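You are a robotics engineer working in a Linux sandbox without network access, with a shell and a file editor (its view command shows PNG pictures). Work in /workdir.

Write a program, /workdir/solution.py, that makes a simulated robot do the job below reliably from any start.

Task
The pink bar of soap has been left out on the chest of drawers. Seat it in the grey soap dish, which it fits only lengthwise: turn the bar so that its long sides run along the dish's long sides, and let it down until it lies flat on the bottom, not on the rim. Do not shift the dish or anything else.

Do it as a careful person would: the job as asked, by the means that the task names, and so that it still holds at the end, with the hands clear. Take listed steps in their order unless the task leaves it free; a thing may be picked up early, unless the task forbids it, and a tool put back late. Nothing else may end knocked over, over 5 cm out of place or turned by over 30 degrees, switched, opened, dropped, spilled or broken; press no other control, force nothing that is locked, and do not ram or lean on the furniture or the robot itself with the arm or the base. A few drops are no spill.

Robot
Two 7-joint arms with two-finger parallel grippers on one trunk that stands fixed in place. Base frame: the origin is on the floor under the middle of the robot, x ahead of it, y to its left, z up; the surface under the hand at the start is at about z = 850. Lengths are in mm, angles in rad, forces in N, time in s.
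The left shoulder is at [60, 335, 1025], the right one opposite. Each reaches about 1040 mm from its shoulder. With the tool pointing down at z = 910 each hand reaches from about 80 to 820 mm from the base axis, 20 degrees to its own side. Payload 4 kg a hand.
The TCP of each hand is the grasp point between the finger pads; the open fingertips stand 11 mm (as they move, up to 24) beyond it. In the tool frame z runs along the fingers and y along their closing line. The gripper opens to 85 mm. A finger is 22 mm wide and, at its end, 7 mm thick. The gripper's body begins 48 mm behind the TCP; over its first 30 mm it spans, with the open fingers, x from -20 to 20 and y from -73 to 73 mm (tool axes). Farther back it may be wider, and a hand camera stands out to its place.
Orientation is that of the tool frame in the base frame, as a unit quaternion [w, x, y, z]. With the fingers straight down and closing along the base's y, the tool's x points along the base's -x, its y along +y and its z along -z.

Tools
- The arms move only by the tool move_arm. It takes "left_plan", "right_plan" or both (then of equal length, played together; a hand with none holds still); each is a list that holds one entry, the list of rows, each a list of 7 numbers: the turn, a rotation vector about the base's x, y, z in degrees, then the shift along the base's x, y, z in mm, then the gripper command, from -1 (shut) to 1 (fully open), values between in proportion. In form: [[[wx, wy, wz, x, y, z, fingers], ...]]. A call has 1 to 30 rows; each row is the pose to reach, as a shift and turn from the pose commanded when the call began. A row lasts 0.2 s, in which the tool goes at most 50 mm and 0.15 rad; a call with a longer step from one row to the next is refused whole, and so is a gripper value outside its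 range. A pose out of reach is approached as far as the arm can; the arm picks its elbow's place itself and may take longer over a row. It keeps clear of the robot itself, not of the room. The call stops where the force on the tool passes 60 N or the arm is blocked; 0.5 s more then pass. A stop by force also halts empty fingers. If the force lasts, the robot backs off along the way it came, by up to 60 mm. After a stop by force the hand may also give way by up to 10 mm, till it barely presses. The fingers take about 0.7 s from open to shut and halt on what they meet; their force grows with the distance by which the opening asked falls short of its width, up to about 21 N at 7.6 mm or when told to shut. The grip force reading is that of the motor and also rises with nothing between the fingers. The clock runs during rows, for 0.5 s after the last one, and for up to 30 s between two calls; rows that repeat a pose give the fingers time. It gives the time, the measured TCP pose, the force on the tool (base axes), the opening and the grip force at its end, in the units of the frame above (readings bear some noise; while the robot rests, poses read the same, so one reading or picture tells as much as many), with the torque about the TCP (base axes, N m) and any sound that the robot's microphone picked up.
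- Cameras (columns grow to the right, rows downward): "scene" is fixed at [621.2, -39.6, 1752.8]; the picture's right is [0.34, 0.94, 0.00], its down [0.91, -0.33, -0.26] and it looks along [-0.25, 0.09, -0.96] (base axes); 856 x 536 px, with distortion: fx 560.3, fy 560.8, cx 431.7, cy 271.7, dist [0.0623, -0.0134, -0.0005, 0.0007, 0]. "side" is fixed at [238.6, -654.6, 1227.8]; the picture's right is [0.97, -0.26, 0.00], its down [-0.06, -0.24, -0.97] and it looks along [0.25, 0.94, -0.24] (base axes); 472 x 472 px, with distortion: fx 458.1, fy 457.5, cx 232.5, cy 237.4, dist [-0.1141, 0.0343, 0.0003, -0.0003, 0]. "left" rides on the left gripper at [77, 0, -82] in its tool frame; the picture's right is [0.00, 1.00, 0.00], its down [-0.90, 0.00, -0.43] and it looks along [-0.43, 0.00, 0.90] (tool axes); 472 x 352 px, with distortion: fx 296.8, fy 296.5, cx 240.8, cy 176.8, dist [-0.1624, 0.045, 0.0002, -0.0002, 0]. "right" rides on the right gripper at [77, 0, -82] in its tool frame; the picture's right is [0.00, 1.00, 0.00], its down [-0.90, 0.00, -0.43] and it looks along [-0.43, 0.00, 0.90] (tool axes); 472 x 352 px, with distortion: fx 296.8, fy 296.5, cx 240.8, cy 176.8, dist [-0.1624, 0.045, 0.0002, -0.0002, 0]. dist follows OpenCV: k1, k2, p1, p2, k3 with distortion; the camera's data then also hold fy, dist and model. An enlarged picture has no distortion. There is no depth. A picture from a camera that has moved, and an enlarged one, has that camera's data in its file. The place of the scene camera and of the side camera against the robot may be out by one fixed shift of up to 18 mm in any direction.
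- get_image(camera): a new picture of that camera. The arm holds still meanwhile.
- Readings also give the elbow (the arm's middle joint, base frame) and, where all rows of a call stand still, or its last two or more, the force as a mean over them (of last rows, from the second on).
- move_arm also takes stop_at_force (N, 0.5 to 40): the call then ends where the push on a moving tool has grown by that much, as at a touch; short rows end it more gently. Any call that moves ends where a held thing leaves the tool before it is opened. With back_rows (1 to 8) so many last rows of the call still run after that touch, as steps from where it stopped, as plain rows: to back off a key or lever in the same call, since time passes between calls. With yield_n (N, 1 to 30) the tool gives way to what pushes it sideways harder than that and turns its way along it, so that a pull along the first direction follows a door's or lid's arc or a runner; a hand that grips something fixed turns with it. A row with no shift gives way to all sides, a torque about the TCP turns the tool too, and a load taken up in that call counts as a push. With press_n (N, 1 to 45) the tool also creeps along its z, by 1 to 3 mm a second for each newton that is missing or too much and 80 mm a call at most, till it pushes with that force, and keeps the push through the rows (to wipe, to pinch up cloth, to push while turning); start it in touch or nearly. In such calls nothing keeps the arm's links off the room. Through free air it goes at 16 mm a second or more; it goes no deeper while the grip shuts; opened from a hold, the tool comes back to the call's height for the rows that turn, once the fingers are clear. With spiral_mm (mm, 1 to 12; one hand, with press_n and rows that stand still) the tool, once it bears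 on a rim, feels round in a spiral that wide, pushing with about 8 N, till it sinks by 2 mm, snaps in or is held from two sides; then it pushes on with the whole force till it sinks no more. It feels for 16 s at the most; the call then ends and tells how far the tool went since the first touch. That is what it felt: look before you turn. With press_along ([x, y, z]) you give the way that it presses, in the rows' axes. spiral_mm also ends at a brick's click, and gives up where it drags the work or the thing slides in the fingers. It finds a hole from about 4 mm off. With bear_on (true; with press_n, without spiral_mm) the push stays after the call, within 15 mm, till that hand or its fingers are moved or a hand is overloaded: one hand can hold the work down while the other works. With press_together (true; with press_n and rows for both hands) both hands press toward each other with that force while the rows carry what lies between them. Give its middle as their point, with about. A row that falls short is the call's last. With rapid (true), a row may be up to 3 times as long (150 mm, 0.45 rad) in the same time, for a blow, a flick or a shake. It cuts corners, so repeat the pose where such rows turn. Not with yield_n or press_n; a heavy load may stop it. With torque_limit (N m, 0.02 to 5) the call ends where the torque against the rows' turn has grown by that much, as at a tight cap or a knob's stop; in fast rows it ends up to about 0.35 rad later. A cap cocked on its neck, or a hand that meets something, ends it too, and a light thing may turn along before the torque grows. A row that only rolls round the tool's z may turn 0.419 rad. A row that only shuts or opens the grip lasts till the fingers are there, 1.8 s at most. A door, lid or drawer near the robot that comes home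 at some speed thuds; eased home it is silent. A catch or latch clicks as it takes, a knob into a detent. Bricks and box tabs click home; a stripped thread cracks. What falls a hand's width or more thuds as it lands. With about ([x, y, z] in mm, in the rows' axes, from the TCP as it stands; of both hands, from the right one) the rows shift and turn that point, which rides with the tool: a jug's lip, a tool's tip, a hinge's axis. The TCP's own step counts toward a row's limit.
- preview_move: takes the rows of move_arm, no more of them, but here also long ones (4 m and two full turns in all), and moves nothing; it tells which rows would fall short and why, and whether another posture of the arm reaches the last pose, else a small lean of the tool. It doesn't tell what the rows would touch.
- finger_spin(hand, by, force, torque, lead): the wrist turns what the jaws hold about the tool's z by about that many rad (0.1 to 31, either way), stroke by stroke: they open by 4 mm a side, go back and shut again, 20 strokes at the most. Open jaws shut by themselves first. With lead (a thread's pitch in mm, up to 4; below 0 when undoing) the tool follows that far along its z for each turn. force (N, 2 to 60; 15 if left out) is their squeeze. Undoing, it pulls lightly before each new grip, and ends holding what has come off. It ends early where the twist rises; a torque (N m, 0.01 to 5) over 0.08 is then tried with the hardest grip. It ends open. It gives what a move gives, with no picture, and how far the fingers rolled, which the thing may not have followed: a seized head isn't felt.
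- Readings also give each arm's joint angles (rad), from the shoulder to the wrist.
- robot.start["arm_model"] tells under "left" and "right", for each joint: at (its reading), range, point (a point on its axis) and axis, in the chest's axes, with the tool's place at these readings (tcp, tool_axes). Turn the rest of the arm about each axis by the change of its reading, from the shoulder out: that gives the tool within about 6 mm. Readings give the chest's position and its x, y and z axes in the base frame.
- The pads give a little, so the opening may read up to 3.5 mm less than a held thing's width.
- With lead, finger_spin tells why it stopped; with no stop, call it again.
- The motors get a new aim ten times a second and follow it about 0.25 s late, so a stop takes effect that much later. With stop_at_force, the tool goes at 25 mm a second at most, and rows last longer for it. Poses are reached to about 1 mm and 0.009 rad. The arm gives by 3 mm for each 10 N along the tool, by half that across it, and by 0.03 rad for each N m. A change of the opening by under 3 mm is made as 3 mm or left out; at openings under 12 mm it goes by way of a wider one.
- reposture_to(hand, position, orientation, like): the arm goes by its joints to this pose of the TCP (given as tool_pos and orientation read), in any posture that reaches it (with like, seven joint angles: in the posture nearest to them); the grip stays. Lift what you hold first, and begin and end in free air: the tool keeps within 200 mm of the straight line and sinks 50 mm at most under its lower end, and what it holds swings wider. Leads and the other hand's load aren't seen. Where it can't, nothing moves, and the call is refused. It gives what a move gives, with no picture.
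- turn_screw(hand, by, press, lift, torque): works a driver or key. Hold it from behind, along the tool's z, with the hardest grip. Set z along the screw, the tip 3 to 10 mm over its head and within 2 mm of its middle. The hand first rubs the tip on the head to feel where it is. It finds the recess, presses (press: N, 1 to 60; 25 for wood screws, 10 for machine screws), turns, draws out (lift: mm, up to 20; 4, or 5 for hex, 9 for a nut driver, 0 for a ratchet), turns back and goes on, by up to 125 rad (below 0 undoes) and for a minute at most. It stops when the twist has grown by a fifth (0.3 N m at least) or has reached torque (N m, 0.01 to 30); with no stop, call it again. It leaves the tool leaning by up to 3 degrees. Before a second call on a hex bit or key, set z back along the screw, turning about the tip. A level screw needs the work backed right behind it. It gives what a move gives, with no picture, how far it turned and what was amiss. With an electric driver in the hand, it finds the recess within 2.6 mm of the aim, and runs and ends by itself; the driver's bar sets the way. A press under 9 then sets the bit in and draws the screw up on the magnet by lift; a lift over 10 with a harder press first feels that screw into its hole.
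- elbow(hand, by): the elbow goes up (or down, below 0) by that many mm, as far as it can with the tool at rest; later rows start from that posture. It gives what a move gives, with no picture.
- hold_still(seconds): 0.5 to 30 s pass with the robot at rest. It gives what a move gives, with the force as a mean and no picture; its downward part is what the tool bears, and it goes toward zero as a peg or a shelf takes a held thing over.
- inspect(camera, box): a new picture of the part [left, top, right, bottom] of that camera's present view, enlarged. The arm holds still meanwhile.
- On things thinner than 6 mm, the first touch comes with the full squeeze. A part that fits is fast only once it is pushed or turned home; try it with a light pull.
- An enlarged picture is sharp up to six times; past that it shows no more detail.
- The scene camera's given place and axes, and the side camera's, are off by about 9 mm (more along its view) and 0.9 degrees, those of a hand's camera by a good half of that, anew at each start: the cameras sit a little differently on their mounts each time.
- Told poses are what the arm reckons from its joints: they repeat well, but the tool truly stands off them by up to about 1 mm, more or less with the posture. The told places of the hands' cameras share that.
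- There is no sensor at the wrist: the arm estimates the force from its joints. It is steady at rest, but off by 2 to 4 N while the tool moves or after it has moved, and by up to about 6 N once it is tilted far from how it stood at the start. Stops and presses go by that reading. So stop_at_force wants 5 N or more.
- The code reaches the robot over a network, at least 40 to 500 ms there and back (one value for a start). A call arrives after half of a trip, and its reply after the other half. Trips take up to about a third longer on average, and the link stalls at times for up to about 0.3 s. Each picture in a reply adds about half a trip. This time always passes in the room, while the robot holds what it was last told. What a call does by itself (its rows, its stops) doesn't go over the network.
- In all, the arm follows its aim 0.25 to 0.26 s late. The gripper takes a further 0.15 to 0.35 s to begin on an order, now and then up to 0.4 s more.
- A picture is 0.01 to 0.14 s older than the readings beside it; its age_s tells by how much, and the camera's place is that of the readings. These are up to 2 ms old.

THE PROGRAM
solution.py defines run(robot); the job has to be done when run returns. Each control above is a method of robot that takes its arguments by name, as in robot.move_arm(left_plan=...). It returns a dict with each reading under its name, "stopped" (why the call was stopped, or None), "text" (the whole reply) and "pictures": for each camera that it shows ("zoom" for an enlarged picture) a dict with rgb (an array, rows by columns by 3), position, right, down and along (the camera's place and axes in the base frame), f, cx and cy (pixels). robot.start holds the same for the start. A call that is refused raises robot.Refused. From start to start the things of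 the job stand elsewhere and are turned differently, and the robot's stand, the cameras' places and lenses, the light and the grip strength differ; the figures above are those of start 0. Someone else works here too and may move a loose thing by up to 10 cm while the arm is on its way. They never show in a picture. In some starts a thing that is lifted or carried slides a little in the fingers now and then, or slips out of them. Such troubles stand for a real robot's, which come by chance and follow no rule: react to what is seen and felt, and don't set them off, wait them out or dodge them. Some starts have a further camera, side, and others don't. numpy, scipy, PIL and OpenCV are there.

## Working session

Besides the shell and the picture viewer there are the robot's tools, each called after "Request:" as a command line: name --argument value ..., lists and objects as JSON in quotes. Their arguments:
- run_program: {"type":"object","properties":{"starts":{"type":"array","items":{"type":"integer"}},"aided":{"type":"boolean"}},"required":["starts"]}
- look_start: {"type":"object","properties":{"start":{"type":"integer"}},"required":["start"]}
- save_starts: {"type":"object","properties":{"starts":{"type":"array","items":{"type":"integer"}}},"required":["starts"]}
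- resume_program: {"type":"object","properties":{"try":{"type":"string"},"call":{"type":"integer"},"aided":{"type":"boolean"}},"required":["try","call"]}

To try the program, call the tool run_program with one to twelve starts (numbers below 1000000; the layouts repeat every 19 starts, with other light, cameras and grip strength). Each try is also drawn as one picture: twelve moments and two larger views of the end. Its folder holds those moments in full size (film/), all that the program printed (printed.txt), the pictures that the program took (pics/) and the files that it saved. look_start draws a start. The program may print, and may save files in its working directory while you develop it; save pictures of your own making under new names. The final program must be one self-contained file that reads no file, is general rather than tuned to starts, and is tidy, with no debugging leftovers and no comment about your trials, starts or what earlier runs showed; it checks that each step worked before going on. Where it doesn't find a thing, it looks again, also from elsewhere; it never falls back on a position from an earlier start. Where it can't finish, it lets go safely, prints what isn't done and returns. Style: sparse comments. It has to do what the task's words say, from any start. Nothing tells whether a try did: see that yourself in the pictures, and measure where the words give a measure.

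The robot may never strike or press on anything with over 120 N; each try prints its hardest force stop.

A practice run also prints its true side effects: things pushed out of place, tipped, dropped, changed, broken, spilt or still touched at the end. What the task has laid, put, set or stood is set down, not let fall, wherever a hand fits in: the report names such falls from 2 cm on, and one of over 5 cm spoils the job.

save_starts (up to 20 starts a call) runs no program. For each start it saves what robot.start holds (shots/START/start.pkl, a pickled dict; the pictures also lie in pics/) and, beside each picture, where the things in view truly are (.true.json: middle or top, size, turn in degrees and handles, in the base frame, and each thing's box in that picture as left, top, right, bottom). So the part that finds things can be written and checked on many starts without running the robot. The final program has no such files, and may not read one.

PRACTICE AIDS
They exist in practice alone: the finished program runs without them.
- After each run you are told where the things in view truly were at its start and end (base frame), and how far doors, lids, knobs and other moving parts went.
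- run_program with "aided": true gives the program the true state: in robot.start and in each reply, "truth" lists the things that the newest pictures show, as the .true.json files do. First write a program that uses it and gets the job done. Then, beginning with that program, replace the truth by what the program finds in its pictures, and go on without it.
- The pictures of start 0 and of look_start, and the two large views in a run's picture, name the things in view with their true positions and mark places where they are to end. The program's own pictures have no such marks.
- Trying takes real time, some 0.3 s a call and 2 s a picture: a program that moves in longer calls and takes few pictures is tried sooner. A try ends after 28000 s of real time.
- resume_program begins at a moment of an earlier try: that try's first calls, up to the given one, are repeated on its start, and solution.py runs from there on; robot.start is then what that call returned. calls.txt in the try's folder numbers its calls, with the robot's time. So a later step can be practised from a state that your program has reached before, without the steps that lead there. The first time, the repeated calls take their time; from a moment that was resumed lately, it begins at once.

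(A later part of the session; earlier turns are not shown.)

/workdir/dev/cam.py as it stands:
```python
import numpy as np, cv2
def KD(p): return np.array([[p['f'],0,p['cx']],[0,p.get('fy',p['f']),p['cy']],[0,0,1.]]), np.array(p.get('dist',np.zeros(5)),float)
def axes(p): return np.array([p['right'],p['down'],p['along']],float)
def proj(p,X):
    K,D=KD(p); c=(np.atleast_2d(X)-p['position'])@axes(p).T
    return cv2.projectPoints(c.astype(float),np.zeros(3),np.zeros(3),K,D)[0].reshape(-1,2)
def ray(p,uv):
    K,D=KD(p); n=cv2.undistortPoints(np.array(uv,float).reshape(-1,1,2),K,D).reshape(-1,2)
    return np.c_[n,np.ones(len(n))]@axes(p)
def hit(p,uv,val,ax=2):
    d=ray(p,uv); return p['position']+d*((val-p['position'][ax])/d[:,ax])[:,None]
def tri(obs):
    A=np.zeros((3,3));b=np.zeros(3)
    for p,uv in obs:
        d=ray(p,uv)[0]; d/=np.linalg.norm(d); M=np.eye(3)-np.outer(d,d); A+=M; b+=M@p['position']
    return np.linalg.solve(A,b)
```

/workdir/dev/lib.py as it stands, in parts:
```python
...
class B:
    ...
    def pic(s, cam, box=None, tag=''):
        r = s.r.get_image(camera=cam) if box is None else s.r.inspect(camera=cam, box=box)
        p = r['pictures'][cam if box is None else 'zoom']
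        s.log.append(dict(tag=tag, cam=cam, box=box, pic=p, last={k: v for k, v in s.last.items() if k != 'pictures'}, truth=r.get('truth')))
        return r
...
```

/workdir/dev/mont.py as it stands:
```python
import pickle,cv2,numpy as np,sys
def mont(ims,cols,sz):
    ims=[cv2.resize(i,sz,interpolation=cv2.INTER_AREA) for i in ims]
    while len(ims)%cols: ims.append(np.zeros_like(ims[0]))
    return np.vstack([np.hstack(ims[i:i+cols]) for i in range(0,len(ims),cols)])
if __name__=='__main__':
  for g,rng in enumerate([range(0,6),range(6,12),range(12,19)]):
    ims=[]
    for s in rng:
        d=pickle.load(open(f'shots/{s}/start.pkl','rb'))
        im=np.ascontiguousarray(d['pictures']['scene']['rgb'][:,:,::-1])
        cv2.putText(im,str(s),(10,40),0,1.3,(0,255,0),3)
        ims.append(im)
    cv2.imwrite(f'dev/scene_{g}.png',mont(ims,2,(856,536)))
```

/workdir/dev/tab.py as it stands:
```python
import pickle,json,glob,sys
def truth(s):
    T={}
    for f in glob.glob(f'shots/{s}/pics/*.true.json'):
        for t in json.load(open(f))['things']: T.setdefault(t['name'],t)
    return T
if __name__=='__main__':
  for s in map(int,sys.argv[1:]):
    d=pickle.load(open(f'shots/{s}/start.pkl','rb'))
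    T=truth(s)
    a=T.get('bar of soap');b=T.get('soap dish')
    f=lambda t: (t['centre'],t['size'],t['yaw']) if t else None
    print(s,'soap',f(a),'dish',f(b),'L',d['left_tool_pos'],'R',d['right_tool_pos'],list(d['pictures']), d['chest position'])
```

Request:
run_program --starts '[19,20,21,22,23,24]' --aided true

```text
start 19: the program ran to its end; ended at 14 s after 17 calls; force stops 0; side effects: none; picture: runs/006_start19/film.png
truly, at the start (base frame, mm): bar of soap middle [411.0, 73.0, 865.0], turned -3.0 degrees; soap dish middle [670.0, 33.0, 862.0], turned -91.0 degrees; mini oven temperature dial middle [383.0, 158.0, 1042.0], turned to -0.0 degrees (shut 0.0, open 270.0); mini oven door middle [397.0, 379.0, 993.0], turned to -0.0 degrees (shut 0.0, open 88.0); mini oven timer dial middle [383.0, 158.0, 944.0], turned to 0.0 degrees (shut 0.0, open 270.0); polymer clay bear middle [451.0, -106.0, 857.0], turned -100.0 degrees; small baking tin middle [450.0, -71.0, 857.0], turned 90.0 degrees; polymer clay heart middle [449.0, -36.0, 857.0], turned -100.0 degrees; dial middle [650.0, -201.0, 898.0], turned to 0.0 degrees (shut 0.0, open 355.0); kitchen timer middle [650.0, -201.0, 867.0], turned -90.0 degrees; mini oven plug middle [838.0, -50.0, 1050.0], turned -90.0 degrees; mini oven cord middle [793.0, 22.0, 890.0]
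truly, at the end (base frame, mm): bar of soap middle [411.0, 73.0, 865.0], turned -3.0 degrees; soap dish middle [670.0, 33.0, 862.0], turned -91.0 degrees; mini oven door middle [397.0, 379.0, 993.0], turned to -0.0 degrees (shut 0.0, open 88.0); mini oven temperature dial middle [383.0, 158.0, 1042.0], turned to -0.0 degrees (shut 0.0, open 270.0); mini oven timer dial middle [383.0, 158.0, 944.0], turned to 0.0 degrees (shut 0.0, open 270.0); polymer clay heart middle [449.0, -36.0, 857.0], turned -100.0 degrees; small baking tin middle [450.0, -71.0, 857.0], turned 90.0 degrees; polymer clay bear middle [451.0, -106.0, 857.0], turned -100.0 degrees; mini oven plug middle [838.0, -50.0, 1050.0], turned -90.0 degrees; dial middle [650.0, -201.0, 898.0], turned to 0.0 degrees (shut 0.0, open 355.0); kitchen timer middle [650.0, -201.0, 867.0], turned -90.0 degrees; mini oven cord middle [793.0, 22.0, 890.0]; top chest drawer middle [510.0, 150.0, 721.0], slid to 0.0 (shut 0.0, open 393.0)
truly, parts that move: mini oven temperature dial turns from 0 (shut) to 270 (open) degrees: -0 at the start, -0 to -0 on the way, -0 at the end; mini oven door turns from 0 (shut) to 88 (open) degrees: -0 at the start, -0 to -0 on the way, -0 at the end; mini oven timer dial turns from 0 (shut) to 270 (open) degrees: 0 at the start, 0 to 0 on the way, 0 at the end; dial turns from 0 (shut) to 355 (open) degrees: 0 at the start, 0 to 0 on the way, 0 at the end; top chest drawer slides from 0 (shut) to 393 (open) mm: 0 at the start, 0 to 0 on the way, 0 at the end
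go left [ 398.7  229.4 1190. ] -> [398.8, 229.3, 1189.5] [0.4, 1.2, -1.4] 85.1 None [] 1.3
go left [ 398.7  353.  1200. ] -> [399.1, 352.6, 1200.2] [-0.5, 0.9, -2.4] 85.1 None [] 3.6
[93.1, 385.2, 1441.0]
go right [ 448.6 -101.9 1160. ] -> [448.5, -101.8, 1159.9] [0.7, 0.6, 1.7] 85.1 None [] 4.7
go right [ 385.2   28.2 1166.8] -> [385.5, 28.8, 1167.1] [1.1, 0.5, 2.2] 85.1 None [] 6.5
go right [ 539.3  -34.8 1174.1] -> [539.6, -35.9, 1173.8] [2.5, 1.5, 1.4] 85.1 None [] 9.2
go right [ 520.5   12.  1141.9] -> [520.2, 12.9, 1141.9] [0.8, 0.5, 3.1] 85.1 None [] 13.7

start 20: the program ran to its end; ended at 12 s after 18 calls; force stops 0; side effects: none; picture: runs/006_start20/film.png
truly, at the start (base frame, mm): bar of soap middle [376.0, 55.0, 865.0], turned 75.0 degrees; soap dish middle [557.0, 0.0, 862.0], turned 143.0 degrees; mini oven temperature dial middle [383.0, 158.0, 1042.0], turned to -0.0 degrees (shut 0.0, open 270.0); mini oven timer dial middle [383.0, 158.0, 944.0], turned to 0.0 degrees (shut 0.0, open 270.0); mini oven door middle [397.0, 379.0, 993.0], turned to -0.0 degrees (shut 0.0, open 88.0); polymer clay bear middle [381.0, -135.0, 857.0], turned -100.0 degrees; polymer clay heart middle [379.0, -65.0, 857.0], turned -100.0 degrees; small baking tin middle [380.0, -100.0, 857.0], turned 90.0 degrees; dial middle [580.0, -230.0, 898.0], turned to 0.0 degrees (shut 0.0, open 355.0); kitchen timer middle [580.0, -230.0, 867.0], turned -90.0 degrees
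truly, at the end (base frame, mm): bar of soap middle [376.0, 55.0, 865.0], turned 75.0 degrees; soap dish middle [557.0, 0.0, 862.0], turned 143.0 degrees; mini oven temperature dial middle [383.0, 158.0, 1042.0], turned to -0.0 degrees (shut 0.0, open 270.0); mini oven door middle [397.0, 379.0, 993.0], turned to -0.0 degrees (shut 0.0, open 88.0); mini oven timer dial middle [383.0, 158.0, 944.0], turned to 0.0 degrees (shut 0.0, open 270.0); polymer clay heart middle [379.0, -65.0, 857.0], turned -100.0 degrees; small baking tin middle [380.0, -100.0, 857.0], turned 90.0 degrees; polymer clay bear middle [381.0, -135.0, 857.0], turned -100.0 degrees; dial middle [580.0, -230.0, 898.0], turned to 0.0 degrees (shut 0.0, open 355.0); kitchen timer middle [580.0, -230.0, 867.0], turned -90.0 degrees; mini oven cord middle [793.0, 22.0, 890.0]
truly, parts that move: mini oven temperature dial turns from 0 (shut) to 270 (open) degrees: -0 at the start, -0 to -0 on the way, -0 at the end; mini oven timer dial turns from 0 (shut) to 270 (open) degrees: 0 at the start, 0 to 0 on the way, 0 at the end; mini oven door turns from 0 (shut) to 88 (open) degrees: -0 at the start, -0 to -0 on the way, -0 at the end; dial turns from 0 (shut) to 355 (open) degrees: 0 at the start, 0 to 0 on the way, 0 at the end
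go left [ 325.   189.3 1194.8] -> [325.0, 189.3, 1194.8] [-0.2, 0.0, 0.0] 85.1 None [] 1.3
go left [ 325.  335. 1200.] -> [325.1, 335.0, 1200.3] [0.2, 0.7, -1.6] 85.1 None [] 3.0
[20.0, 367.1, 1441.9]
go right [ 359.6 -111.  1160. ] -> [359.6, -111.0, 1159.7] [0.8, -0.2, -1.6] 85.1 None [] 3.8
go right [ 350.2   10.2 1166.8] -> [350.1, 10.9, 1166.5] [0.5, -1.4, -1.0] 85.1 None [] 5.4
go right [ 461.   -44.9 1166.6] -> [461.2, -45.7, 1167.2] [0.3, -1.4, -1.2] 85.1 None [] 7.5
go right [ 446.5  -13.5 1141.9] -> [446.5, -13.0, 1141.5] [0.9, -1.5, 0.7] 85.1 None [] 11.2

start 21: the program ran to its end; ended at 12 s after 18 calls; force stops 0; side effects: none; picture: runs/006_start21/film.png
truly, at the start (base frame, mm): bar of soap middle [477.0, 73.0, 865.0], turned -100.0 degrees; soap dish middle [641.0, -68.0, 862.0], turned 154.0 degrees; mini oven temperature dial middle [383.0, 159.0, 1042.0], turned to -0.0 degrees (shut 0.0, open 270.0); mini oven timer dial middle [383.0, 159.0, 944.0], turned to 0.0 degrees (shut 0.0, open 270.0); mini oven door middle [397.0, 379.0, 993.0], turned to -0.0 degrees (shut 0.0, open 88.0); polymer clay bear middle [483.0, -135.0, 857.0], turned -100.0 degrees; small baking tin middle [482.0, -100.0, 857.0], turned 90.0 degrees; polymer clay heart middle [481.0, -65.0, 857.0], turned -100.0 degrees; dial middle [682.0, -230.0, 898.0], turned to 0.0 degrees (shut 0.0, open 355.0); kitchen timer middle [682.0, -230.0, 867.0], turned -90.0 degrees; top chest drawer middle [510.0, 150.0, 721.0], slid to 0.0 (shut 0.0, open 393.0); mini oven plug middle [838.0, -50.0, 1050.0], turned -90.0 degrees
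truly, at the end (base frame, mm): bar of soap middle [477.0, 73.0, 865.0], turned -100.0 degrees; soap dish middle [641.0, -68.0, 862.0], turned 154.0 degrees; mini oven door middle [397.0, 379.0, 993.0], turned to -0.0 degrees (shut 0.0, open 88.0); mini oven temperature dial middle [383.0, 159.0, 1042.0], turned to -0.0 degrees (shut 0.0, open 270.0); polymer clay heart middle [481.0, -65.0, 857.0], turned -100.0 degrees; small baking tin middle [482.0, -100.0, 857.0], turned 90.0 degrees; mini oven plug middle [838.0, -50.0, 1050.0], turned -90.0 degrees; polymer clay bear middle [483.0, -135.0, 857.0], turned -100.0 degrees; mini oven timer dial middle [383.0, 159.0, 944.0], turned to 0.0 degrees (shut 0.0, open 270.0); dial middle [682.0, -230.0, 898.0], turned to 0.0 degrees (shut 0.0, open 355.0); mini oven cord middle [793.0, 23.0, 890.0]; kitchen timer middle [682.0, -230.0, 867.0], turned -90.0 degrees
truly, parts that move: mini oven temperature dial turns from 0 (shut) to 270 (open) degrees: -0 at the start, -0 to -0 on the way, -0 at the end; mini oven timer dial turns from 0 (shut) to 270 (open) degrees: 0 at the start, 0 to 0 on the way, 0 at the end; mini oven door turns from 0 (shut) to 88 (open) degrees: -0 at the start, -0 to -0 on the way, -0 at the end; dial turns from 0 (shut) to 355 (open) degrees: 0 at the start, 0 to 0 on the way, 0 at the end; top chest drawer slides from 0 (shut) to 393 (open) mm: 0 at the start, 0 to 0 on the way, 0 at the end
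go left [ 427.1  169.5 1190. ] -> [427.4, 169.3, 1189.9] [0.5, 0.3, 0.4] 85.0 None [] 1.0
go left [ 427.1  353.  1200. ] -> [426.5, 352.8, 1200.3] [0.4, 0.0, 0.0] 85.0 None [] 2.8
[122.0, 386.0, 1437.0]
go right [ 425.9 -173.4 1160. ] -> [426.1, -173.5, 1159.6] [0.5, 0.8, -0.2] 85.0 None [] 3.7
go right [ 451.2   28.2 1166.8] -> [450.2, 29.3, 1167.1] [-1.1, 1.4, -0.8] 85.0 None [] 5.6
go right [ 545.  -112.9 1166.6] -> [545.9, -113.8, 1167.0] [0.8, 0.9, 0.5] 85.0 None [] 8.0
go right [ 539.   -38.5 1141.9] -> [539.0, -38.8, 1141.8] [2.0, 0.7, -2.2] 85.0 None [] 11.9

start 22: the program ran to its end; ended at 14 s after 18 calls; force stops 0; side effects: none; picture: runs/006_start22/film.png
truly, at the start (base frame, mm): bar of soap middle [605.0, 115.0, 865.0], turned -74.0 degrees; soap dish middle [753.0, -148.0, 862.0], turned 149.0 degrees; mini oven temperature dial middle [383.0, 209.0, 1042.0], turned to -0.0 degrees (shut 0.0, open 270.0); mini oven timer dial middle [383.0, 209.0, 944.0], turned to 0.0 degrees (shut 0.0, open 270.0); polymer clay bear middle [421.0, -85.0, 857.0], turned -100.0 degrees; small baking tin middle [420.0, -50.0, 857.0], turned 90.0 degrees; dial middle [620.0, -180.0, 898.0], turned to 0.0 degrees (shut 0.0, open 355.0); polymer clay heart middle [419.0, -15.0, 857.0], turned -100.0 degrees; kitchen timer middle [620.0, -180.0, 867.0], turned -90.0 degrees; mini oven door middle [397.0, 429.0, 993.0], turned to -0.0 degrees (shut 0.0, open 88.0); mini oven plug middle [838.0, 0.0, 1050.0], turned -90.0 degrees
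truly, at the end (base frame, mm): bar of soap middle [605.0, 115.0, 865.0], turned -74.0 degrees; soap dish middle [753.0, -148.0, 862.0], turned 149.0 degrees; mini oven plug middle [838.0, 0.0, 1050.0], turned -90.0 degrees; mini oven door middle [397.0, 429.0, 993.0], turned to -0.0 degrees (shut 0.0, open 88.0); mini oven temperature dial middle [383.0, 209.0, 1042.0], turned to -0.0 degrees (shut 0.0, open 270.0); dial middle [620.0, -180.0, 898.0], turned to 0.0 degrees (shut 0.0, open 355.0); kitchen timer middle [620.0, -180.0, 867.0], turned -90.0 degrees; mini oven cord middle [793.0, 73.0, 890.0]; mini oven timer dial middle [383.0, 209.0, 944.0], turned to 0.0 degrees (shut 0.0, open 270.0); polymer clay bear middle [421.0, -85.0, 857.0], turned -100.0 degrees; polymer clay heart middle [419.0, -15.0, 857.0], turned -100.0 degrees; small baking tin middle [420.0, -50.0, 857.0], turned 90.0 degrees
truly, parts that move: mini oven temperature dial turns from 0 (shut) to 270 (open) degrees: -0 at the start, -0 to -0 on the way, -0 at the end; mini oven timer dial turns from 0 (shut) to 270 (open) degrees: 0 at the start, 0 to 0 on the way, 0 at the end; dial turns from 0 (shut) to 355 (open) degrees: 0 at the start, 0 to 0 on the way, 0 at the end; mini oven door turns from 0 (shut) to 88 (open) degrees: -0 at the start, -0 to -0 on the way, -0 at the end
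go left [ 341.3  158.2 1194.6] -> [341.4, 158.0, 1194.6] [-0.1, -0.1, 0.1] 85.0 None [] 1.3
go left [ 341.3  395.  1200. ] -> [341.3, 394.8, 1200.3] [1.2, -0.7, 1.1] 85.0 None [] 4.0
[38.0, 427.1, 1434.0]
go right [ 431.7 -159.6 1160. ] -> [431.6, -159.9, 1160.2] [2.3, 1.1, 1.1] 85.0 None [] 4.7
go right [ 527.6   28.  1178.3] -> [527.3, 28.6, 1177.7] [0.7, 0.8, 1.2] 85.0 None [] 6.9
go right [ 607.9 -205.  1176.2] -> [608.3, -205.5, 1176.8] [0.0, -0.2, 1.5] 85.0 None [] 9.5
go right [ 659.   -57.5 1141.9] -> [658.6, -56.8, 1141.8] [0.0, 0.8, 2.0] 85.0 None [] 13.5

start 23: the program ran to its end; ended at 16 s after 18 calls; force stops 0; side effects: none; picture: runs/006_start23/film.png
truly, at the start (base frame, mm): bar of soap middle [449.0, 93.0, 865.0], turned -20.0 degrees; soap dish middle [586.0, -57.0, 862.0], turned -31.0 degrees; mini oven temperature dial middle [383.0, 208.0, 1042.0], turned to -0.0 degrees (shut 0.0, open 270.0); mini oven timer dial middle [383.0, 208.0, 944.0], turned to 0.0 degrees (shut 0.0, open 270.0); polymer clay bear middle [392.0, -85.0, 857.0], turned -100.0 degrees; dial middle [591.0, -180.0, 898.0], turned to 0.0 degrees (shut 0.0, open 355.0); mini oven door middle [397.0, 429.0, 993.0], turned to -0.0 degrees (shut 0.0, open 88.0); small baking tin middle [391.0, -50.0, 857.0], turned 90.0 degrees; polymer clay heart middle [390.0, -15.0, 857.0], turned -100.0 degrees; kitchen timer middle [591.0, -180.0, 867.0], turned -90.0 degrees; mini oven plug middle [838.0, 0.0, 1050.0], turned -90.0 degrees
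truly, at the end (base frame, mm): bar of soap middle [449.0, 93.0, 865.0], turned -20.0 degrees; soap dish middle [586.0, -57.0, 862.0], turned -31.0 degrees; mini oven door middle [397.0, 429.0, 993.0], turned to -0.0 degrees (shut 0.0, open 88.0); mini oven temperature dial middle [383.0, 208.0, 1042.0], turned to -0.0 degrees (shut 0.0, open 270.0); polymer clay heart middle [390.0, -15.0, 857.0], turned -100.0 degrees; dial middle [591.0, -180.0, 898.0], turned to 0.0 degrees (shut 0.0, open 355.0); mini oven timer dial middle [383.0, 208.0, 944.0], turned to 0.0 degrees (shut 0.0, open 270.0); small baking tin middle [391.0, -50.0, 857.0], turned 90.0 degrees; polymer clay bear middle [392.0, -85.0, 857.0], turned -100.0 degrees; kitchen timer middle [591.0, -180.0, 867.0], turned -90.0 degrees; mini oven plug middle [838.0, 0.0, 1050.0], turned -90.0 degrees; mini oven cord middle [793.0, 72.0, 890.0]
truly, parts that move: mini oven temperature dial turns from 0 (shut) to 270 (open) degrees: -0 at the start, -0 to -0 on the way, -0 at the end; mini oven timer dial turns from 0 (shut) to 270 (open) degrees: 0 at the start, 0 to 0 on the way, 0 at the end; dial turns from 0 (shut) to 355 (open) degrees: 0 at the start, 0 to 0 on the way, 0 at the end; mini oven door turns from 0 (shut) to 88 (open) degrees: -0 at the start, -0 to -0 on the way, -0 at the end
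go left [ 407.4  213.6 1190. ] -> [407.2, 213.4, 1189.8] [-0.2, 0.4, 1.6] 85.3 None [] 1.4
go left [ 407.4  373.  1200. ] -> [407.3, 373.7, 1200.5] [1.3, 1.7, 1.3] 85.3 None [] 3.6
[102.9, 405.0, 1436.9]
go right [ 440.8 -131.6 1160. ] -> [440.7, -132.0, 1160.3] [0.9, -0.2, 1.7] 85.3 None [] 4.7
go right [ 423.2   48.2 1166.8] -> [423.0, 48.6, 1166.6] [0.3, -1.0, 2.3] 85.3 None [] 6.8
go right [ 490.  -101.9 1166.6] -> [489.8, -102.0, 1166.9] [0.3, 0.2, 2.9] 85.3 None [] 10.1
go right [ 497.5  -23.  1141.9] -> [497.8, -23.2, 1140.5] [0.3, -2.2, 2.3] 85.3 None [] 14.8

start 24: the program ran to its end; ended at 16 s after 18 calls; force stops 0; side effects: none; picture: runs/006_start24/film.png
truly, at the start (base frame, mm): bar of soap middle [657.0, 64.0, 865.0], turned -36.0 degrees; soap dish middle [798.0, -62.0, 862.0], turned 101.0 degrees; mini oven temperature dial middle [583.0, 159.0, 1042.0], turned to -0.0 degrees (shut 0.0, open 270.0); mini oven timer dial middle [583.0, 159.0, 944.0], turned to 0.0 degrees (shut 0.0, open 270.0); polymer clay bear middle [615.0, -135.0, 857.0], turned -100.0 degrees; mini oven door middle [597.0, 379.0, 993.0], turned to -0.0 degrees (shut 0.0, open 88.0); small baking tin middle [614.0, -100.0, 857.0], turned 90.0 degrees; polymer clay heart middle [613.0, -65.0, 857.0], turned -100.0 degrees; dial middle [814.0, -230.0, 898.0], turned to 0.0 degrees (shut 0.0, open 355.0)
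truly, at the end (base frame, mm): bar of soap middle [657.0, 64.0, 865.0], turned -36.0 degrees; soap dish middle [798.0, -62.0, 862.0], turned 101.0 degrees; mini oven temperature dial middle [583.0, 159.0, 1042.0], turned to -0.0 degrees (shut 0.0, open 270.0); mini oven door middle [597.0, 379.0, 993.0], turned to -0.0 degrees (shut 0.0, open 88.0); polymer clay heart middle [613.0, -65.0, 857.0], turned -100.0 degrees; small baking tin middle [614.0, -100.0, 857.0], turned 90.0 degrees; polymer clay bear middle [615.0, -135.0, 857.0], turned -100.0 degrees; mini oven timer dial middle [583.0, 159.0, 944.0], turned to 0.0 degrees (shut 0.0, open 270.0); dial middle [814.0, -230.0, 898.0], turned to 0.0 degrees (shut 0.0, open 355.0); kitchen timer middle [814.0, -230.0, 867.0], turned -90.0 degrees; mini oven cord middle [993.0, 23.0, 890.0]
truly, parts that move: mini oven temperature dial turns from 0 (shut) to 270 (open) degrees: -0 at the start, -0 to -0 on the way, -0 at the end; mini oven timer dial turns from 0 (shut) to 270 (open) degrees: 0 at the start, 0 to 0 on the way, 0 at the end; mini oven door turns from 0 (shut) to 88 (open) degrees: -0 at the start, -0 to -0 on the way, -0 at the end; dial turns from 0 (shut) to 355 (open) degrees: 0 at the start, 0 to 0 on the way, 0 at the end
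go left [ 438.1  137.7 1190. ] -> [438.3, 137.9, 1189.5] [-1.4, 1.5, 0.4] 85.3 None [] 1.1
go left [ 438.1  344.  1200. ] -> [438.0, 343.6, 1200.9] [-1.1, 0.4, 2.2] 85.3 None [] 3.0
[133.0, 377.1, 1436.9]
go right [ 438.5 -139.  1160. ] -> [438.3, -139.6, 1159.8] [0.1, 1.1, -0.7] 85.3 None [] 4.2
go right [ 560.1  -26.7 1181.8] -> [560.7, -26.2, 1182.4] [-0.5, 1.0, 0.5] 85.3 None [] 6.3
go right [ 613.5 -139.4 1183.8] -> [613.0, -139.2, 1184.3] [-0.6, 2.3, 2.0] 85.3 None [] 9.7
go right [ 682.3  -53.1 1141.1] -> [682.7, -53.7, 1140.0] [-0.7, 1.4, 0.8] 85.3 None [] 14.4
```

```bash
cd /workdir; python3 - <<'E'
import pickle,cv2,numpy as np,sys
sys.path.insert(0,'dev')
from mont import mont
ims=[]
for s in (19,22,24):
    L=pickle.load(open(f'runs/006_start{s}/log.pkl','rb'))
    for t in ('A','B','C','finger'):
        ims.append(np.ascontiguousarray(next(l for l in L if l['tag']==t)['pic']['rgb'][:,:,::-1]))
cv2.imwrite('dev/m.png',mont(ims,4,(472,352)))
E
```

```text
(no output)
```

View /workdir/dev/m.png

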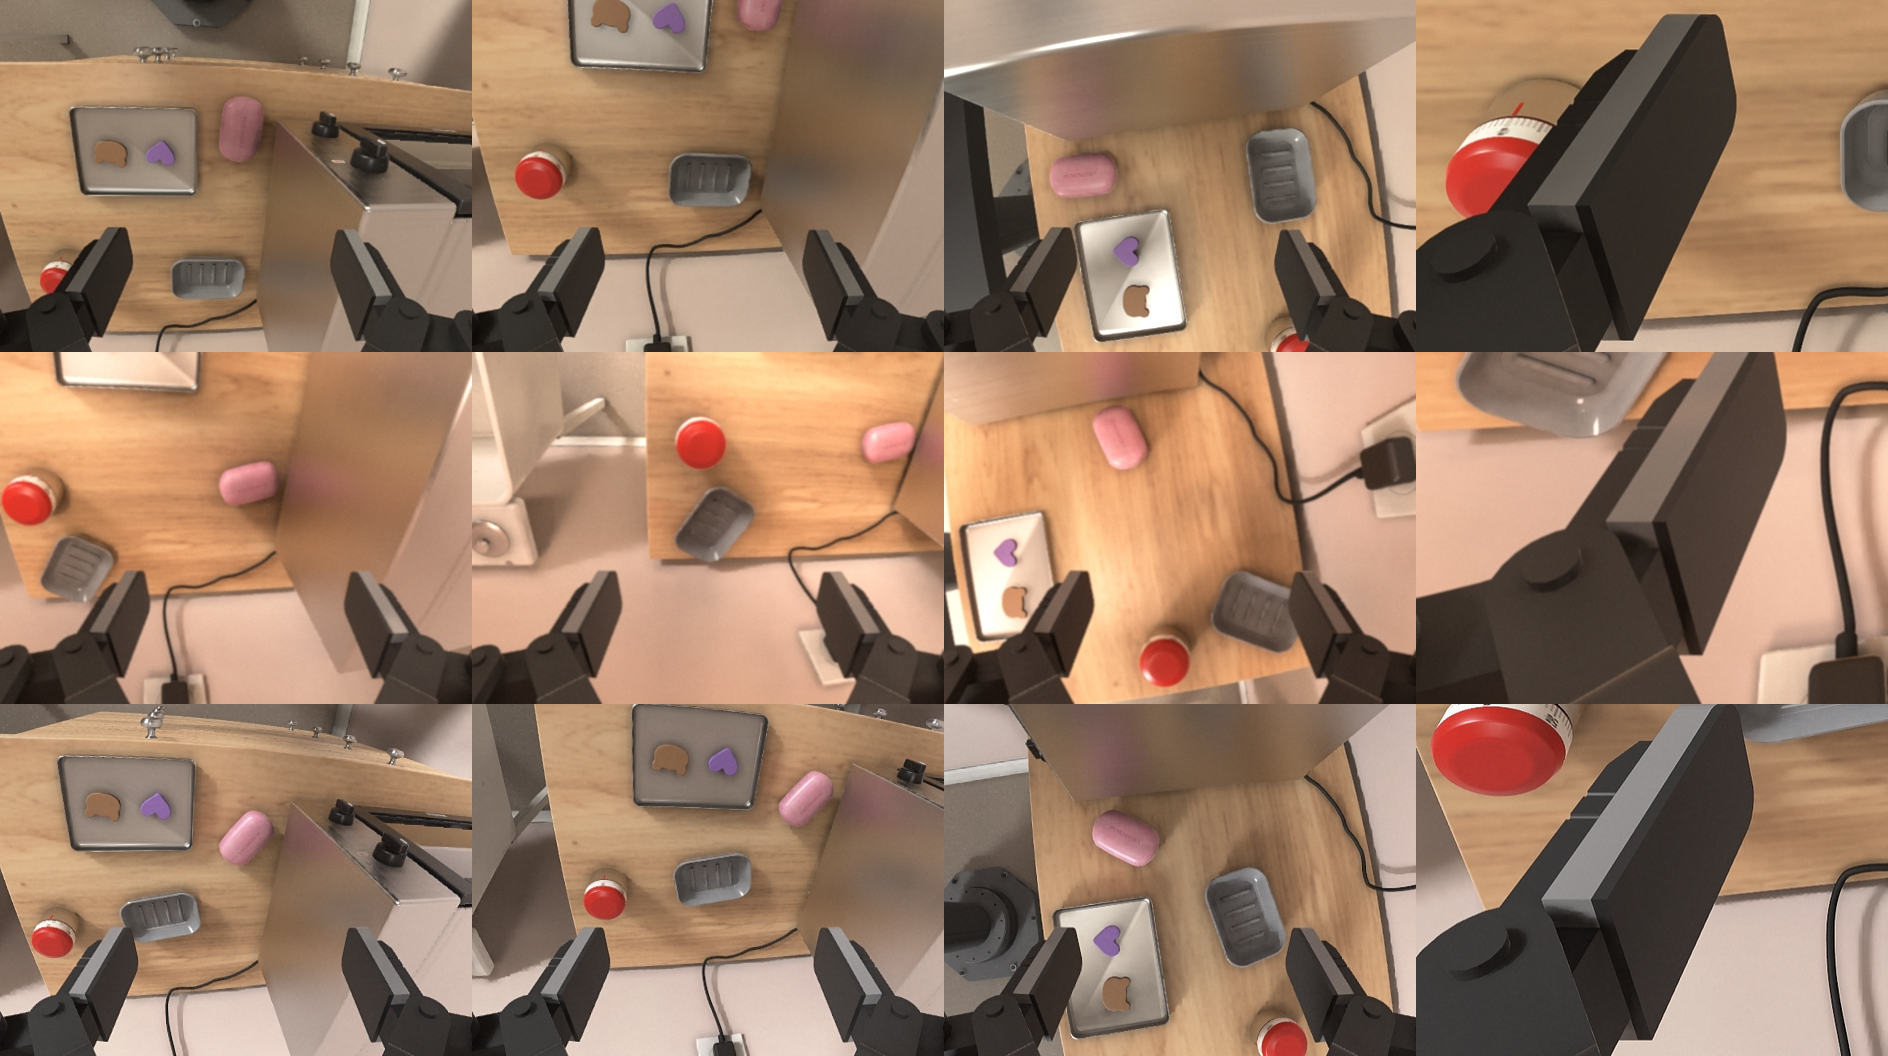

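Request:
save_starts --starts '[100,101,102,103,104,105,106,107,108,109,110,111,112,113,114,115,116,117,118,119]'

```text
shots/100: start.pkl, pics/000_scene.true.json, pics/000_right.true.json, pics/000_left.true.json, pics/000_side.true.json
shots/101: start.pkl, pics/000_scene.true.json, pics/000_right.true.json, pics/000_left.true.json, pics/000_side.true.json
shots/102: start.pkl, pics/000_scene.true.json, pics/000_right.true.json, pics/000_left.true.json, pics/000_side.true.json
shots/103: start.pkl, pics/000_scene.true.json, pics/000_right.true.json, pics/000_left.true.json, pics/000_side.true.json
shots/104: start.pkl, pics/000_scene.true.json, pics/000_right.true.json, pics/000_left.true.json, pics/000_side.true.json
shots/105: start.pkl, pics/000_scene.true.json, pics/000_right.true.json, pics/000_left.true.json, pics/000_side.true.json
shots/106: start.pkl, pics/000_scene.true.json, pics/000_right.true.json, pics/000_left.true.json, pics/000_side.true.json
shots/107: start.pkl, pics/000_scene.true.json, pics/000_right.true.json, pics/000_left.true.json, pics/000_side.true.json
shots/108: start.pkl, pics/000_scene.true.json, pics/000_right.true.json, pics/000_left.true.json, pics/000_side.true.json
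shots/109: start.pkl, pics/000_scene.true.json, pics/000_right.true.json, pics/000_left.true.json, pics/000_side.true.json
shots/110: start.pkl, pics/000_scene.true.json, pics/000_right.true.json, pics/000_left.true.json, pics/000_side.true.json
shots/111: start.pkl, pics/000_scene.true.json, pics/000_right.true.json, pics/000_left.true.json, pics/000_side.true.json
shots/112: start.pkl, pics/000_scene.true.json, pics/000_right.true.json, pics/000_left.true.json, pics/000_side.true.json
shots/113: start.pkl, pics/000_scene.true.json, pics/000_right.true.json, pics/000_left.true.json, pics/000_side.true.json
shots/114: start.pkl, pics/000_scene.true.json, pics/000_right.true.json, pics/000_left.true.json, pics/000_side.true.json
shots/115: start.pkl, pics/000_scene.true.json, pics/000_right.true.json, pics/000_left.true.json, pics/000_side.true.json
shots/116: start.pkl, pics/000_scene.true.json, pics/000_right.true.json, pics/000_left.true.json, pics/000_side.true.json
shots/117: start.pkl, pics/000_scene.true.json, pics/000_right.true.json, pics/000_left.true.json, pics/000_side.true.json
shots/118: start.pkl, pics/000_scene.true.json, pics/000_right.true.json, pics/000_left.true.json, pics/000_side.true.json
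shots/119: start.pkl, pics/000_scene.true.json, pics/000_right.true.json, pics/000_left.true.json, pics/000_side.true.json
```

Request:
save_starts --starts '[120,121,122,123,124,125,126,127,128,129,130,131,132,133,134,135,136,137,138,139]'

```text
shots/120: start.pkl, pics/000_scene.true.json, pics/000_right.true.json, pics/000_left.true.json, pics/000_side.true.json
shots/121: start.pkl, pics/000_scene.true.json, pics/000_right.true.json, pics/000_left.true.json, pics/000_side.true.json
shots/122: start.pkl, pics/000_scene.true.json, pics/000_right.true.json, pics/000_left.true.json, pics/000_side.true.json
shots/123: start.pkl, pics/000_scene.true.json, pics/000_right.true.json, pics/000_left.true.json, pics/000_side.true.json
shots/124: start.pkl, pics/000_scene.true.json, pics/000_right.true.json, pics/000_left.true.json, pics/000_side.true.json
shots/125: start.pkl, pics/000_scene.true.json, pics/000_right.true.json, pics/000_left.true.json, pics/000_side.true.json
shots/126: start.pkl, pics/000_scene.true.json, pics/000_right.true.json, pics/000_left.true.json, pics/000_side.true.json
shots/127: start.pkl, pics/000_scene.true.json, pics/000_right.true.json, pics/000_left.true.json, pics/000_side.true.json
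shots/128: start.pkl, pics/000_scene.true.json, pics/000_right.true.json, pics/000_left.true.json, pics/000_side.true.json
shots/129: start.pkl, pics/000_scene.true.json, pics/000_right.true.json, pics/000_left.true.json, pics/000_side.true.json
shots/130: start.pkl, pics/000_scene.true.json, pics/000_right.true.json, pics/000_left.true.json, pics/000_side.true.json
shots/131: start.pkl, pics/000_scene.true.json, pics/000_right.true.json, pics/000_left.true.json, pics/000_side.true.json
shots/132: start.pkl, pics/000_scene.true.json, pics/000_right.true.json, pics/000_left.true.json, pics/000_side.true.json
shots/133: start.pkl, pics/000_scene.true.json, pics/000_right.true.json, pics/000_left.true.json, pics/000_side.true.json
shots/134: start.pkl, pics/000_scene.true.json, pics/000_right.true.json, pics/000_left.true.json, pics/000_side.true.json
shots/135: start.pkl, pics/000_scene.true.json, pics/000_right.true.json, pics/000_left.true.json, pics/000_side.true.json
shots/136: start.pkl, pics/000_scene.true.json, pics/000_right.true.json, pics/000_left.true.json, pics/000_side.true.json
shots/137: start.pkl, pics/000_scene.true.json, pics/000_right.true.json, pics/000_left.true.json, pics/000_side.true.json
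shots/138: start.pkl, pics/000_scene.true.json, pics/000_right.true.json, pics/000_left.true.json, pics/000_side.true.json
shots/139: start.pkl, pics/000_scene.true.json, pics/000_right.true.json, pics/000_left.true.json, pics/000_side.true.json
```

```bash
cd /workdir; cat > dev/col.py <<'E'
import pickle,glob,numpy as np,cv2,sys
from cam import *
from tab import truth
import os
S=sorted(int(x) for x in os.listdir('shots'))
print('no side:',[s for s in S if 'side' not in pickle.load(open(f'shots/{s}/start.pkl','rb'))['pictures']])
pts={k:[] for k in ('soap','dish','timer','heart','bear','wood','oventop','wall','tin')}
for s in S:
    d=pickle.load(open(f'shots/{s}/start.pkl','rb')); T=truth(s%19) ; T.update(truth(s))
    dial=(T.get('mini oven temperature dial') or T.get('mini oven timer dial'))['centre']
    for c in ('scene','right'):
        p=d['pictures'][c]; im=cv2.GaussianBlur(p['rgb'].astype(np.float32),(0,0),1.5)+3
        def col(X):
            u,v=proj(p,np.array(X,float))[0]
            if not(3<u<im.shape[1]-4 and 3<v<im.shape[0]-4): return None
            q=im[int(v),int(u)]; return np.array([np.log(q[0]/q[1]),np.log(q[2]/q[1]),q[1]])
        w=[col([dial[0]+x,dial[1]-y,850]) for x in range(0,400,30) for y in range(100,400,30)]
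        w=[x for x in w if x is not None and x[1]<-.2]
        if len(w)<5: continue
        w=np.median(w,0); pts['wood'].append(w)
        for k,X in (('soap',T['bar of soap']['centre']),('dish',T['soap dish']['centre']),('timer',T.get('dial',{}).get('centre')),('heart',T['polymer clay heart']['centre']),('bear',T['polymer clay bear']['centre']),('oventop',[dial[0]+200,dial[1]+100,1105]),('wall',[dial[0]+470,dial[1]-300,950])):
            if X is None: continue
            q=col(X)
            if q is not None: pts[k].append([q[0]-w[0],q[1]-w[1],q[2]/w[2]])
np.set_printoptions(precision=2,suppress=True,linewidth=200)
for k,v in pts.items():
    if v: print(k,len(v),*np.percentile(v,[0,10,25,50,75,90,100],axis=0).T)
E
python3 dev/col.py
```

```text
no side: []
soap 109 [-0.18  0.1   0.14  0.16  0.17  0.18  0.2 ] [0.16 0.29 0.33 0.35 0.36 0.37 0.39] [0.35 0.73 0.85 0.94 1.02 1.09 1.32]
dish 118 [-0.22 -0.2  -0.19 -0.18 -0.17 -0.15 -0.02] [0.1  0.22 0.24 0.25 0.26 0.28 0.29] [0.32 0.5  0.63 0.71 0.77 0.81 0.95]
timer 100 [-0.19  0.61  0.76  0.92  0.97  1.01  1.15] [0.04 0.12 0.14 0.15 0.18 0.21 0.25] [0.33 0.38 0.4  0.44 0.52 0.63 1.39]
heart 118 [-0.2  -0.12  0.02  0.05  0.06  0.08  0.09] [0.19 0.33 0.61 0.71 0.73 0.74 0.77] [0.34 0.62 0.68 0.75 0.81 0.95 1.68]
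bear 118 [-0.22 -0.1   0.04  0.06  0.07  0.08  0.1 ] [-0.07 -0.04 -0.03 -0.01  0.01  0.13  0.26] [0.22 0.65 0.7  0.77 0.82 0.89 1.48]
wood 118 [0.19 0.24 0.26 0.28 0.3  0.31 0.38] [-0.4  -0.35 -0.34 -0.32 -0.3  -0.27 -0.24] [ 88.91 103.76 113.43 123.95 135.07 149.44 171.33]
oventop 48 [-0.2  -0.16 -0.14 -0.13 -0.11 -0.09 -0.07] [0.14 0.16 0.18 0.2  0.22 0.23 0.26] [0.89 0.94 1.01 1.15 1.22 1.3  1.59]
wall 19 [-0.16 -0.15 -0.14 -0.13 -0.11 -0.09 -0.08] [0.15 0.18 0.19 0.22 0.22 0.23 0.24] [0.98 1.1  1.19 1.38 1.46 1.49 1.56]
```

```bash
cd /workdir; cat > dev/p0.py <<'E'
import numpy as np, cv2
from scipy.spatial.transform import Rotation as Rot
from scipy.ndimage import map_coordinates
def rot(v): return cv2.Rodrigues(np.asarray(v, float))[0]
def rz(a): return rot([0, 0, a])
class View:
    def __init__(s, pic, mount=np.zeros(6), wood=(0.28, -0.32)):
        s.pic = pic; s.rgb = pic['rgb']; s.h, s.w = s.rgb.shape[:2]
        s.f = np.array([pic['f'], pic.get('fy', pic['f'])]); s.c = np.array([pic['cx'], pic['cy']])
        s.dist = np.array(pic.get('dist', np.zeros(5)), float)
        s.mount(mount)
        g = np.log(cv2.GaussianBlur(s.rgb.astype(np.float32), (0, 0), 0.8) + 3)
        ch = np.dstack([g[..., 0] - g[..., 1], g[..., 2] - g[..., 1]])
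        flat = ch[::3, ::3].reshape(-1, 2); wood = np.array(wood)
        for _ in range(5):
            near = flat[np.linalg.norm(flat - wood, axis=1) < 0.09]
            if len(near) > 300: wood = near.mean(0)
        s.wood = wood
        s.col = np.dstack([ch - wood, g[..., 1]]).astype(np.float32)
    def mount(s, m):
        A = np.array([s.pic['right'], s.pic['down'], s.pic['along']], float)
        s.R = rot(m[:3]) @ A; s.t = np.array(s.pic['position']) + m[3:] @ A
    def project(s, X):
        p = (X - s.t) @ s.R.T
        z = np.maximum(p[..., 2], 1e-3); x, y = p[..., 0] / z, p[..., 1] / z
        r2 = x * x + y * y; k1, k2, p1, p2, k3 = s.dist
        r2 = np.minimum(r2, 2.0)
        k = 1 + r2 * (k1 + r2 * (k2 + r2 * k3))
        return np.stack([x * k + 2 * p1 * x * y + p2 * (r2 + 2 * x * x), y * k + p1 * (r2 + 2 * y * y) + 2 * p2 * x * y], -1) * s.f + s.c
    def sample(s, img, uv):
        return cv2.remap(img, uv[..., 0].astype(np.float32), uv[..., 1].astype(np.float32), cv2.INTER_LINEAR, borderMode=cv2.BORDER_REPLICATE)
    def inside(s, uv, m=2): return (uv[..., 0] > m) & (uv[..., 1] > m) & (uv[..., 0] < s.w - 1 - m) & (uv[..., 1] < s.h - 1 - m)
def outline(v, X, n=90):
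    uv = v.project(X); i = cv2.convexHull(uv.astype(np.float32), returnPoints=False)[:, 0]; i = np.r_[i, i[0]]
    d = np.diff(uv[i], axis=0); L = np.linalg.norm(d, axis=1); s = np.r_[0, np.cumsum(L)]
    t = (np.arange(n) + .5) / n * s[-1]; k = np.searchsorted(s, t) - 1; f = (t - s[k]) / L[k]
    N = np.c_[d[k, 1], -d[k, 0]] / L[k, None]
    return i[k], i[k + 1], f, N
def edges(v, uv, N, colour, span, tol=0.16):
    t = np.arange(-span - 4, span + 4.01, 0.5)
    P = uv[:, None] + N[:, None] * t[None, :, None]
    T = np.c_[-N[:, 1], N[:, 0]][:, None]
    C = sum(v.sample(v.col, P + T * k) for k in (-1.5, 0, 1.5)) / 3
    ker = np.array([.5, 1, 1, 1, .5]) / 4
    from scipy.ndimage import uniform_filter1d
    S = uniform_filter1d(C, 5, axis=1)
    a, b = S[:, :-8], S[:, 8:]
    like = np.exp(-np.sum((a[..., :2] - colour) ** 2, -1) / (2 * tol ** 2))
    drop = np.linalg.norm(b[..., :2] - colour, axis=-1) - np.linalg.norm(a[..., :2] - colour, axis=-1)
    sc = (like * drop); t = t[4:-4]
    j = np.clip(sc[:, 1:-1].argmax(1) + 1, 1, len(t) - 2); r = np.arange(len(uv))
    D = np.linalg.norm((b - a)[..., :2], axis=-1)
    j = np.clip(j + np.stack([D[r, np.clip(j + k, 0, len(t) - 1)] for k in range(-3, 4)], 1).argmax(1) - 3, 1, len(t) - 2)
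    y0, y1, y2 = D[r, j - 1], D[r, j], D[r, j + 1]
    off = t[j] + 0.5 * np.clip(0.5 * (y0 - y2) / np.minimum(y0 - 2 * y1 + y2, -1e-6), -1, 1)
    E = uv + N * off[:, None]
    return E, sc.max(1) * v.inside(E, 4), b[r, j]
def rrect(a, b, r, n=12):
    t = np.linspace(0, np.pi / 2, n); q = np.c_[a - r + r * np.cos(t), b - r + r * np.sin(t)]
    return np.vstack([q, (q * [-1, 1])[::-1], -q, (q * [1, -1])[::-1]])
def sell(a, b, e, n=64):
    t = (np.arange(n) + .5) / n * 2 * np.pi; r = (abs(np.cos(t)) ** e + abs(np.sin(t)) ** e) ** (-1 / e)
    return np.c_[a * r * np.cos(t), b * r * np.sin(t)]
def ring(q, z): return np.c_[q, np.full(len(q), z)]
def dish_shape(p): # a,b,r top; a,b,r bottom; top z; lip
    return np.vstack([ring(rrect(*p[:3]), p[6]), ring(rrect(*p[:3]), p[6] - p[7]), ring(rrect(*p[3:6]), -12)])
def soap_shape(p): # a,b,c,e plan, e profile, inset a, inset b
    t = np.linspace(-np.pi / 2, np.pi / 2, 19); r = (abs(np.cos(t)) ** p[4] + abs(np.sin(t)) ** p[4]) ** (-1 / p[4])
    return np.vstack([ring(sell(p[0] - p[5] * (1 - u), p[1] - p[6] * (1 - u), p[3]), p[2] * z) for u, z in zip(r * np.cos(t), r * np.sin(t))])
SOAPC = np.array([0.17, 0.36]); DISHC = np.array([-0.18, 0.25])
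E
cat > dev/learn.py <<'E'
import pickle,glob,sys,re
from p0 import *
from tab import truth
from scipy.optimize import least_squares
np.set_printoptions(precision=2,suppress=True,linewidth=200)
runs=sorted(glob.glob('runs/006_*'))
dp=np.array([62.5,45,22,52,35,14,12,1.]); sp=np.array([43.5,28.5,15,3.5,2.5,20,20.])
data=[]
for r in runs:
    L=pickle.load(open(r+'/log.pkl','rb')); T={t['name']:t for l in L for t in l['truth']}
    P={k:np.r_[T[n]['centre'],np.radians(T[n]['yaw'])] for k,n in (('soap','bar of soap'),('dish','soap dish'))}
    data.append(dict(views=[(l['tag'][1:],View(l['pic'])) for l in L if l['tag'][1:] in P],P=P,x=np.zeros(12)))
def world(D,k,x,shape):
    d=x[6:9] if k=='soap' else x[9:12]; p=D['P'][k]
    return shape@rz(p[3]+d[2]/57.3).T+p[:3]+[d[0],d[1],0]
def mnt(x): return np.r_[x[:3]/57.3,x[3:6]]
def res(D,x,sh):
    o=[]
    for (k,v),(i,j,f,N,E,w,sc) in zip(D['views'],D['obs']):
        v.mount(mnt(x)); X=world(D,k,x,sh[k]); X=X[i]*(1-f[:,None])+X[j]*f[:,None]
        o.append(w*np.sum((v.project(X)-E)*N,1)/sc/0.5)
    return np.concatenate(o+[x[:3]/.5,x[3:6]/4,x[6:]/.3])
for it,span in enumerate((10,8,5,3,2,2,2,2)):
    sh=dict(soap=soap_shape(sp),dish=dish_shape(dp))
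    for D in data:
        D['obs']=[]
        for k,v in D['views']:
            v.mount(mnt(D['x'])); X=world(D,k,D['x'],sh[k]); i,j,f,N=outline(v,X)
            sc=v.f[0]/((X.mean(0)-v.t)@v.R[2])
            E,s,b=edges(v,v.project(X[i]*(1-f[:,None])+X[j]*f[:,None]),N,SOAPC if k=='soap' else DISHC,span*sc)
            D['obs'].append((i,j,f,N,E,(s>.12)*1.,sc))
    if it<3:
        for D in data: D['x']=least_squares(lambda x:res(D,x,sh),D['x'],loss='cauchy',f_scale=span/2).x
    else:
        def F(z):
            sh=dict(soap=soap_shape(z[8:15]),dish=dish_shape(z[:8]))
            return np.concatenate([res(D,z[15+12*n:27+12*n],sh) for n,D in enumerate(data)]+[(z[:15]-np.r_[dp,sp])/3,[(z[6]-12)/.2,(z[10]-15)/.2]])
        z=least_squares(F,np.concatenate([dp,sp]+[D['x'] for D in data]),loss='cauchy',max_nfev=6).x
        dp,sp=z[:8],z[8:15]
        for n,D in enumerate(data): D['x']=z[15+12*n:27+12*n]
        print(dp,sp)
sh=dict(soap=soap_shape(sp),dish=dish_shape(dp))
ims=[]
for D in data:
    print(D['x'],np.median(abs(res(D,D['x'],sh)))*.5)
    for (k,v),o in zip(D['views'],D['obs']):
        im=np.ascontiguousarray(v.rgb[:,:,::-1]); h=cv2.convexHull(v.project(world(D,k,D['x'],sh[k])).astype(np.float32))
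        cv2.polylines(im,[(h*16).astype(int)],True,(0,255,0),1,cv2.LINE_AA,4)
        for e,w in zip(o[4],o[5]): cv2.circle(im,tuple((e*16).astype(int)),24,(255,0,0) if w else (0,0,255),-1,cv2.LINE_AA,4)
        ims.append(im)
from mont import mont
cv2.imwrite('dev/m.png',mont(ims[::3][:8],4,(472,352)))
pickle.dump({r:mnt(D['x']) for r,D in zip(runs,data)},open('dev/mounts.pkl','wb'))
E
time python3 dev/learn.py
```

```text
[62.   44.74 24.69 49.72 34.73 15.2  12.81  1.52] [43.39 28.07 14.97  3.52  2.55 18.96 21.09]
[62.13 44.79 25.2  50.44 35.9  18.84  9.66 -0.15] [43.04 28.18 15.1   3.48  2.68  7.77 30.72]
[62.16 44.78 25.34 50.   35.8  23.78  9.93 -0.46] [42.57 28.1  12.72  3.59  3.47  3.72 46.41]
[62.18 44.79 25.35 46.4  35.82 24.25  9.91 -0.43] [42.18 28.07 11.34  3.71  3.9  -1.18 48.1 ]
[62.16 44.77 25.35 46.21 35.71 27.44 10.02 -0.54] [40.64 27.95  8.68  4.27  5.36 -2.2  46.13]
[-0.03 -0.19  0.48  3.11  1.5  -5.1   0.   -0.6  -0.07 -0.13 -1.   -0.25] 0.08980864851987774
[-0.82 -0.23 -0.68 -0.19  1.71 -1.8   0.66  0.12 -0.63  0.81  0.05  0.34] 0.09254154148342003
[-0.    0.14 -0.1  -3.62  2.75  1.25  0.37 -0.7   0.26  0.13 -0.53 -0.42] 0.0963502214664674
[ 0.47  0.35  0.25 -1.51  3.72 -7.59  0.33  0.24  0.37  0.11 -0.17 -0.17] 0.08213428809960607
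[-0.34  0.22 -0.3  -0.68  1.34  8.97 -0.63  0.26  0.2  -0.36  0.04  0.17] 0.08438434999065632
[ 0.14  0.09 -0.05  0.52  3.41 -1.54 -0.2   0.01  0.12 -0.16 -0.01 -0.34] 0.10700326959895579
real	0m9.276s
user	0m11.200s
sys	0m0.243s
```

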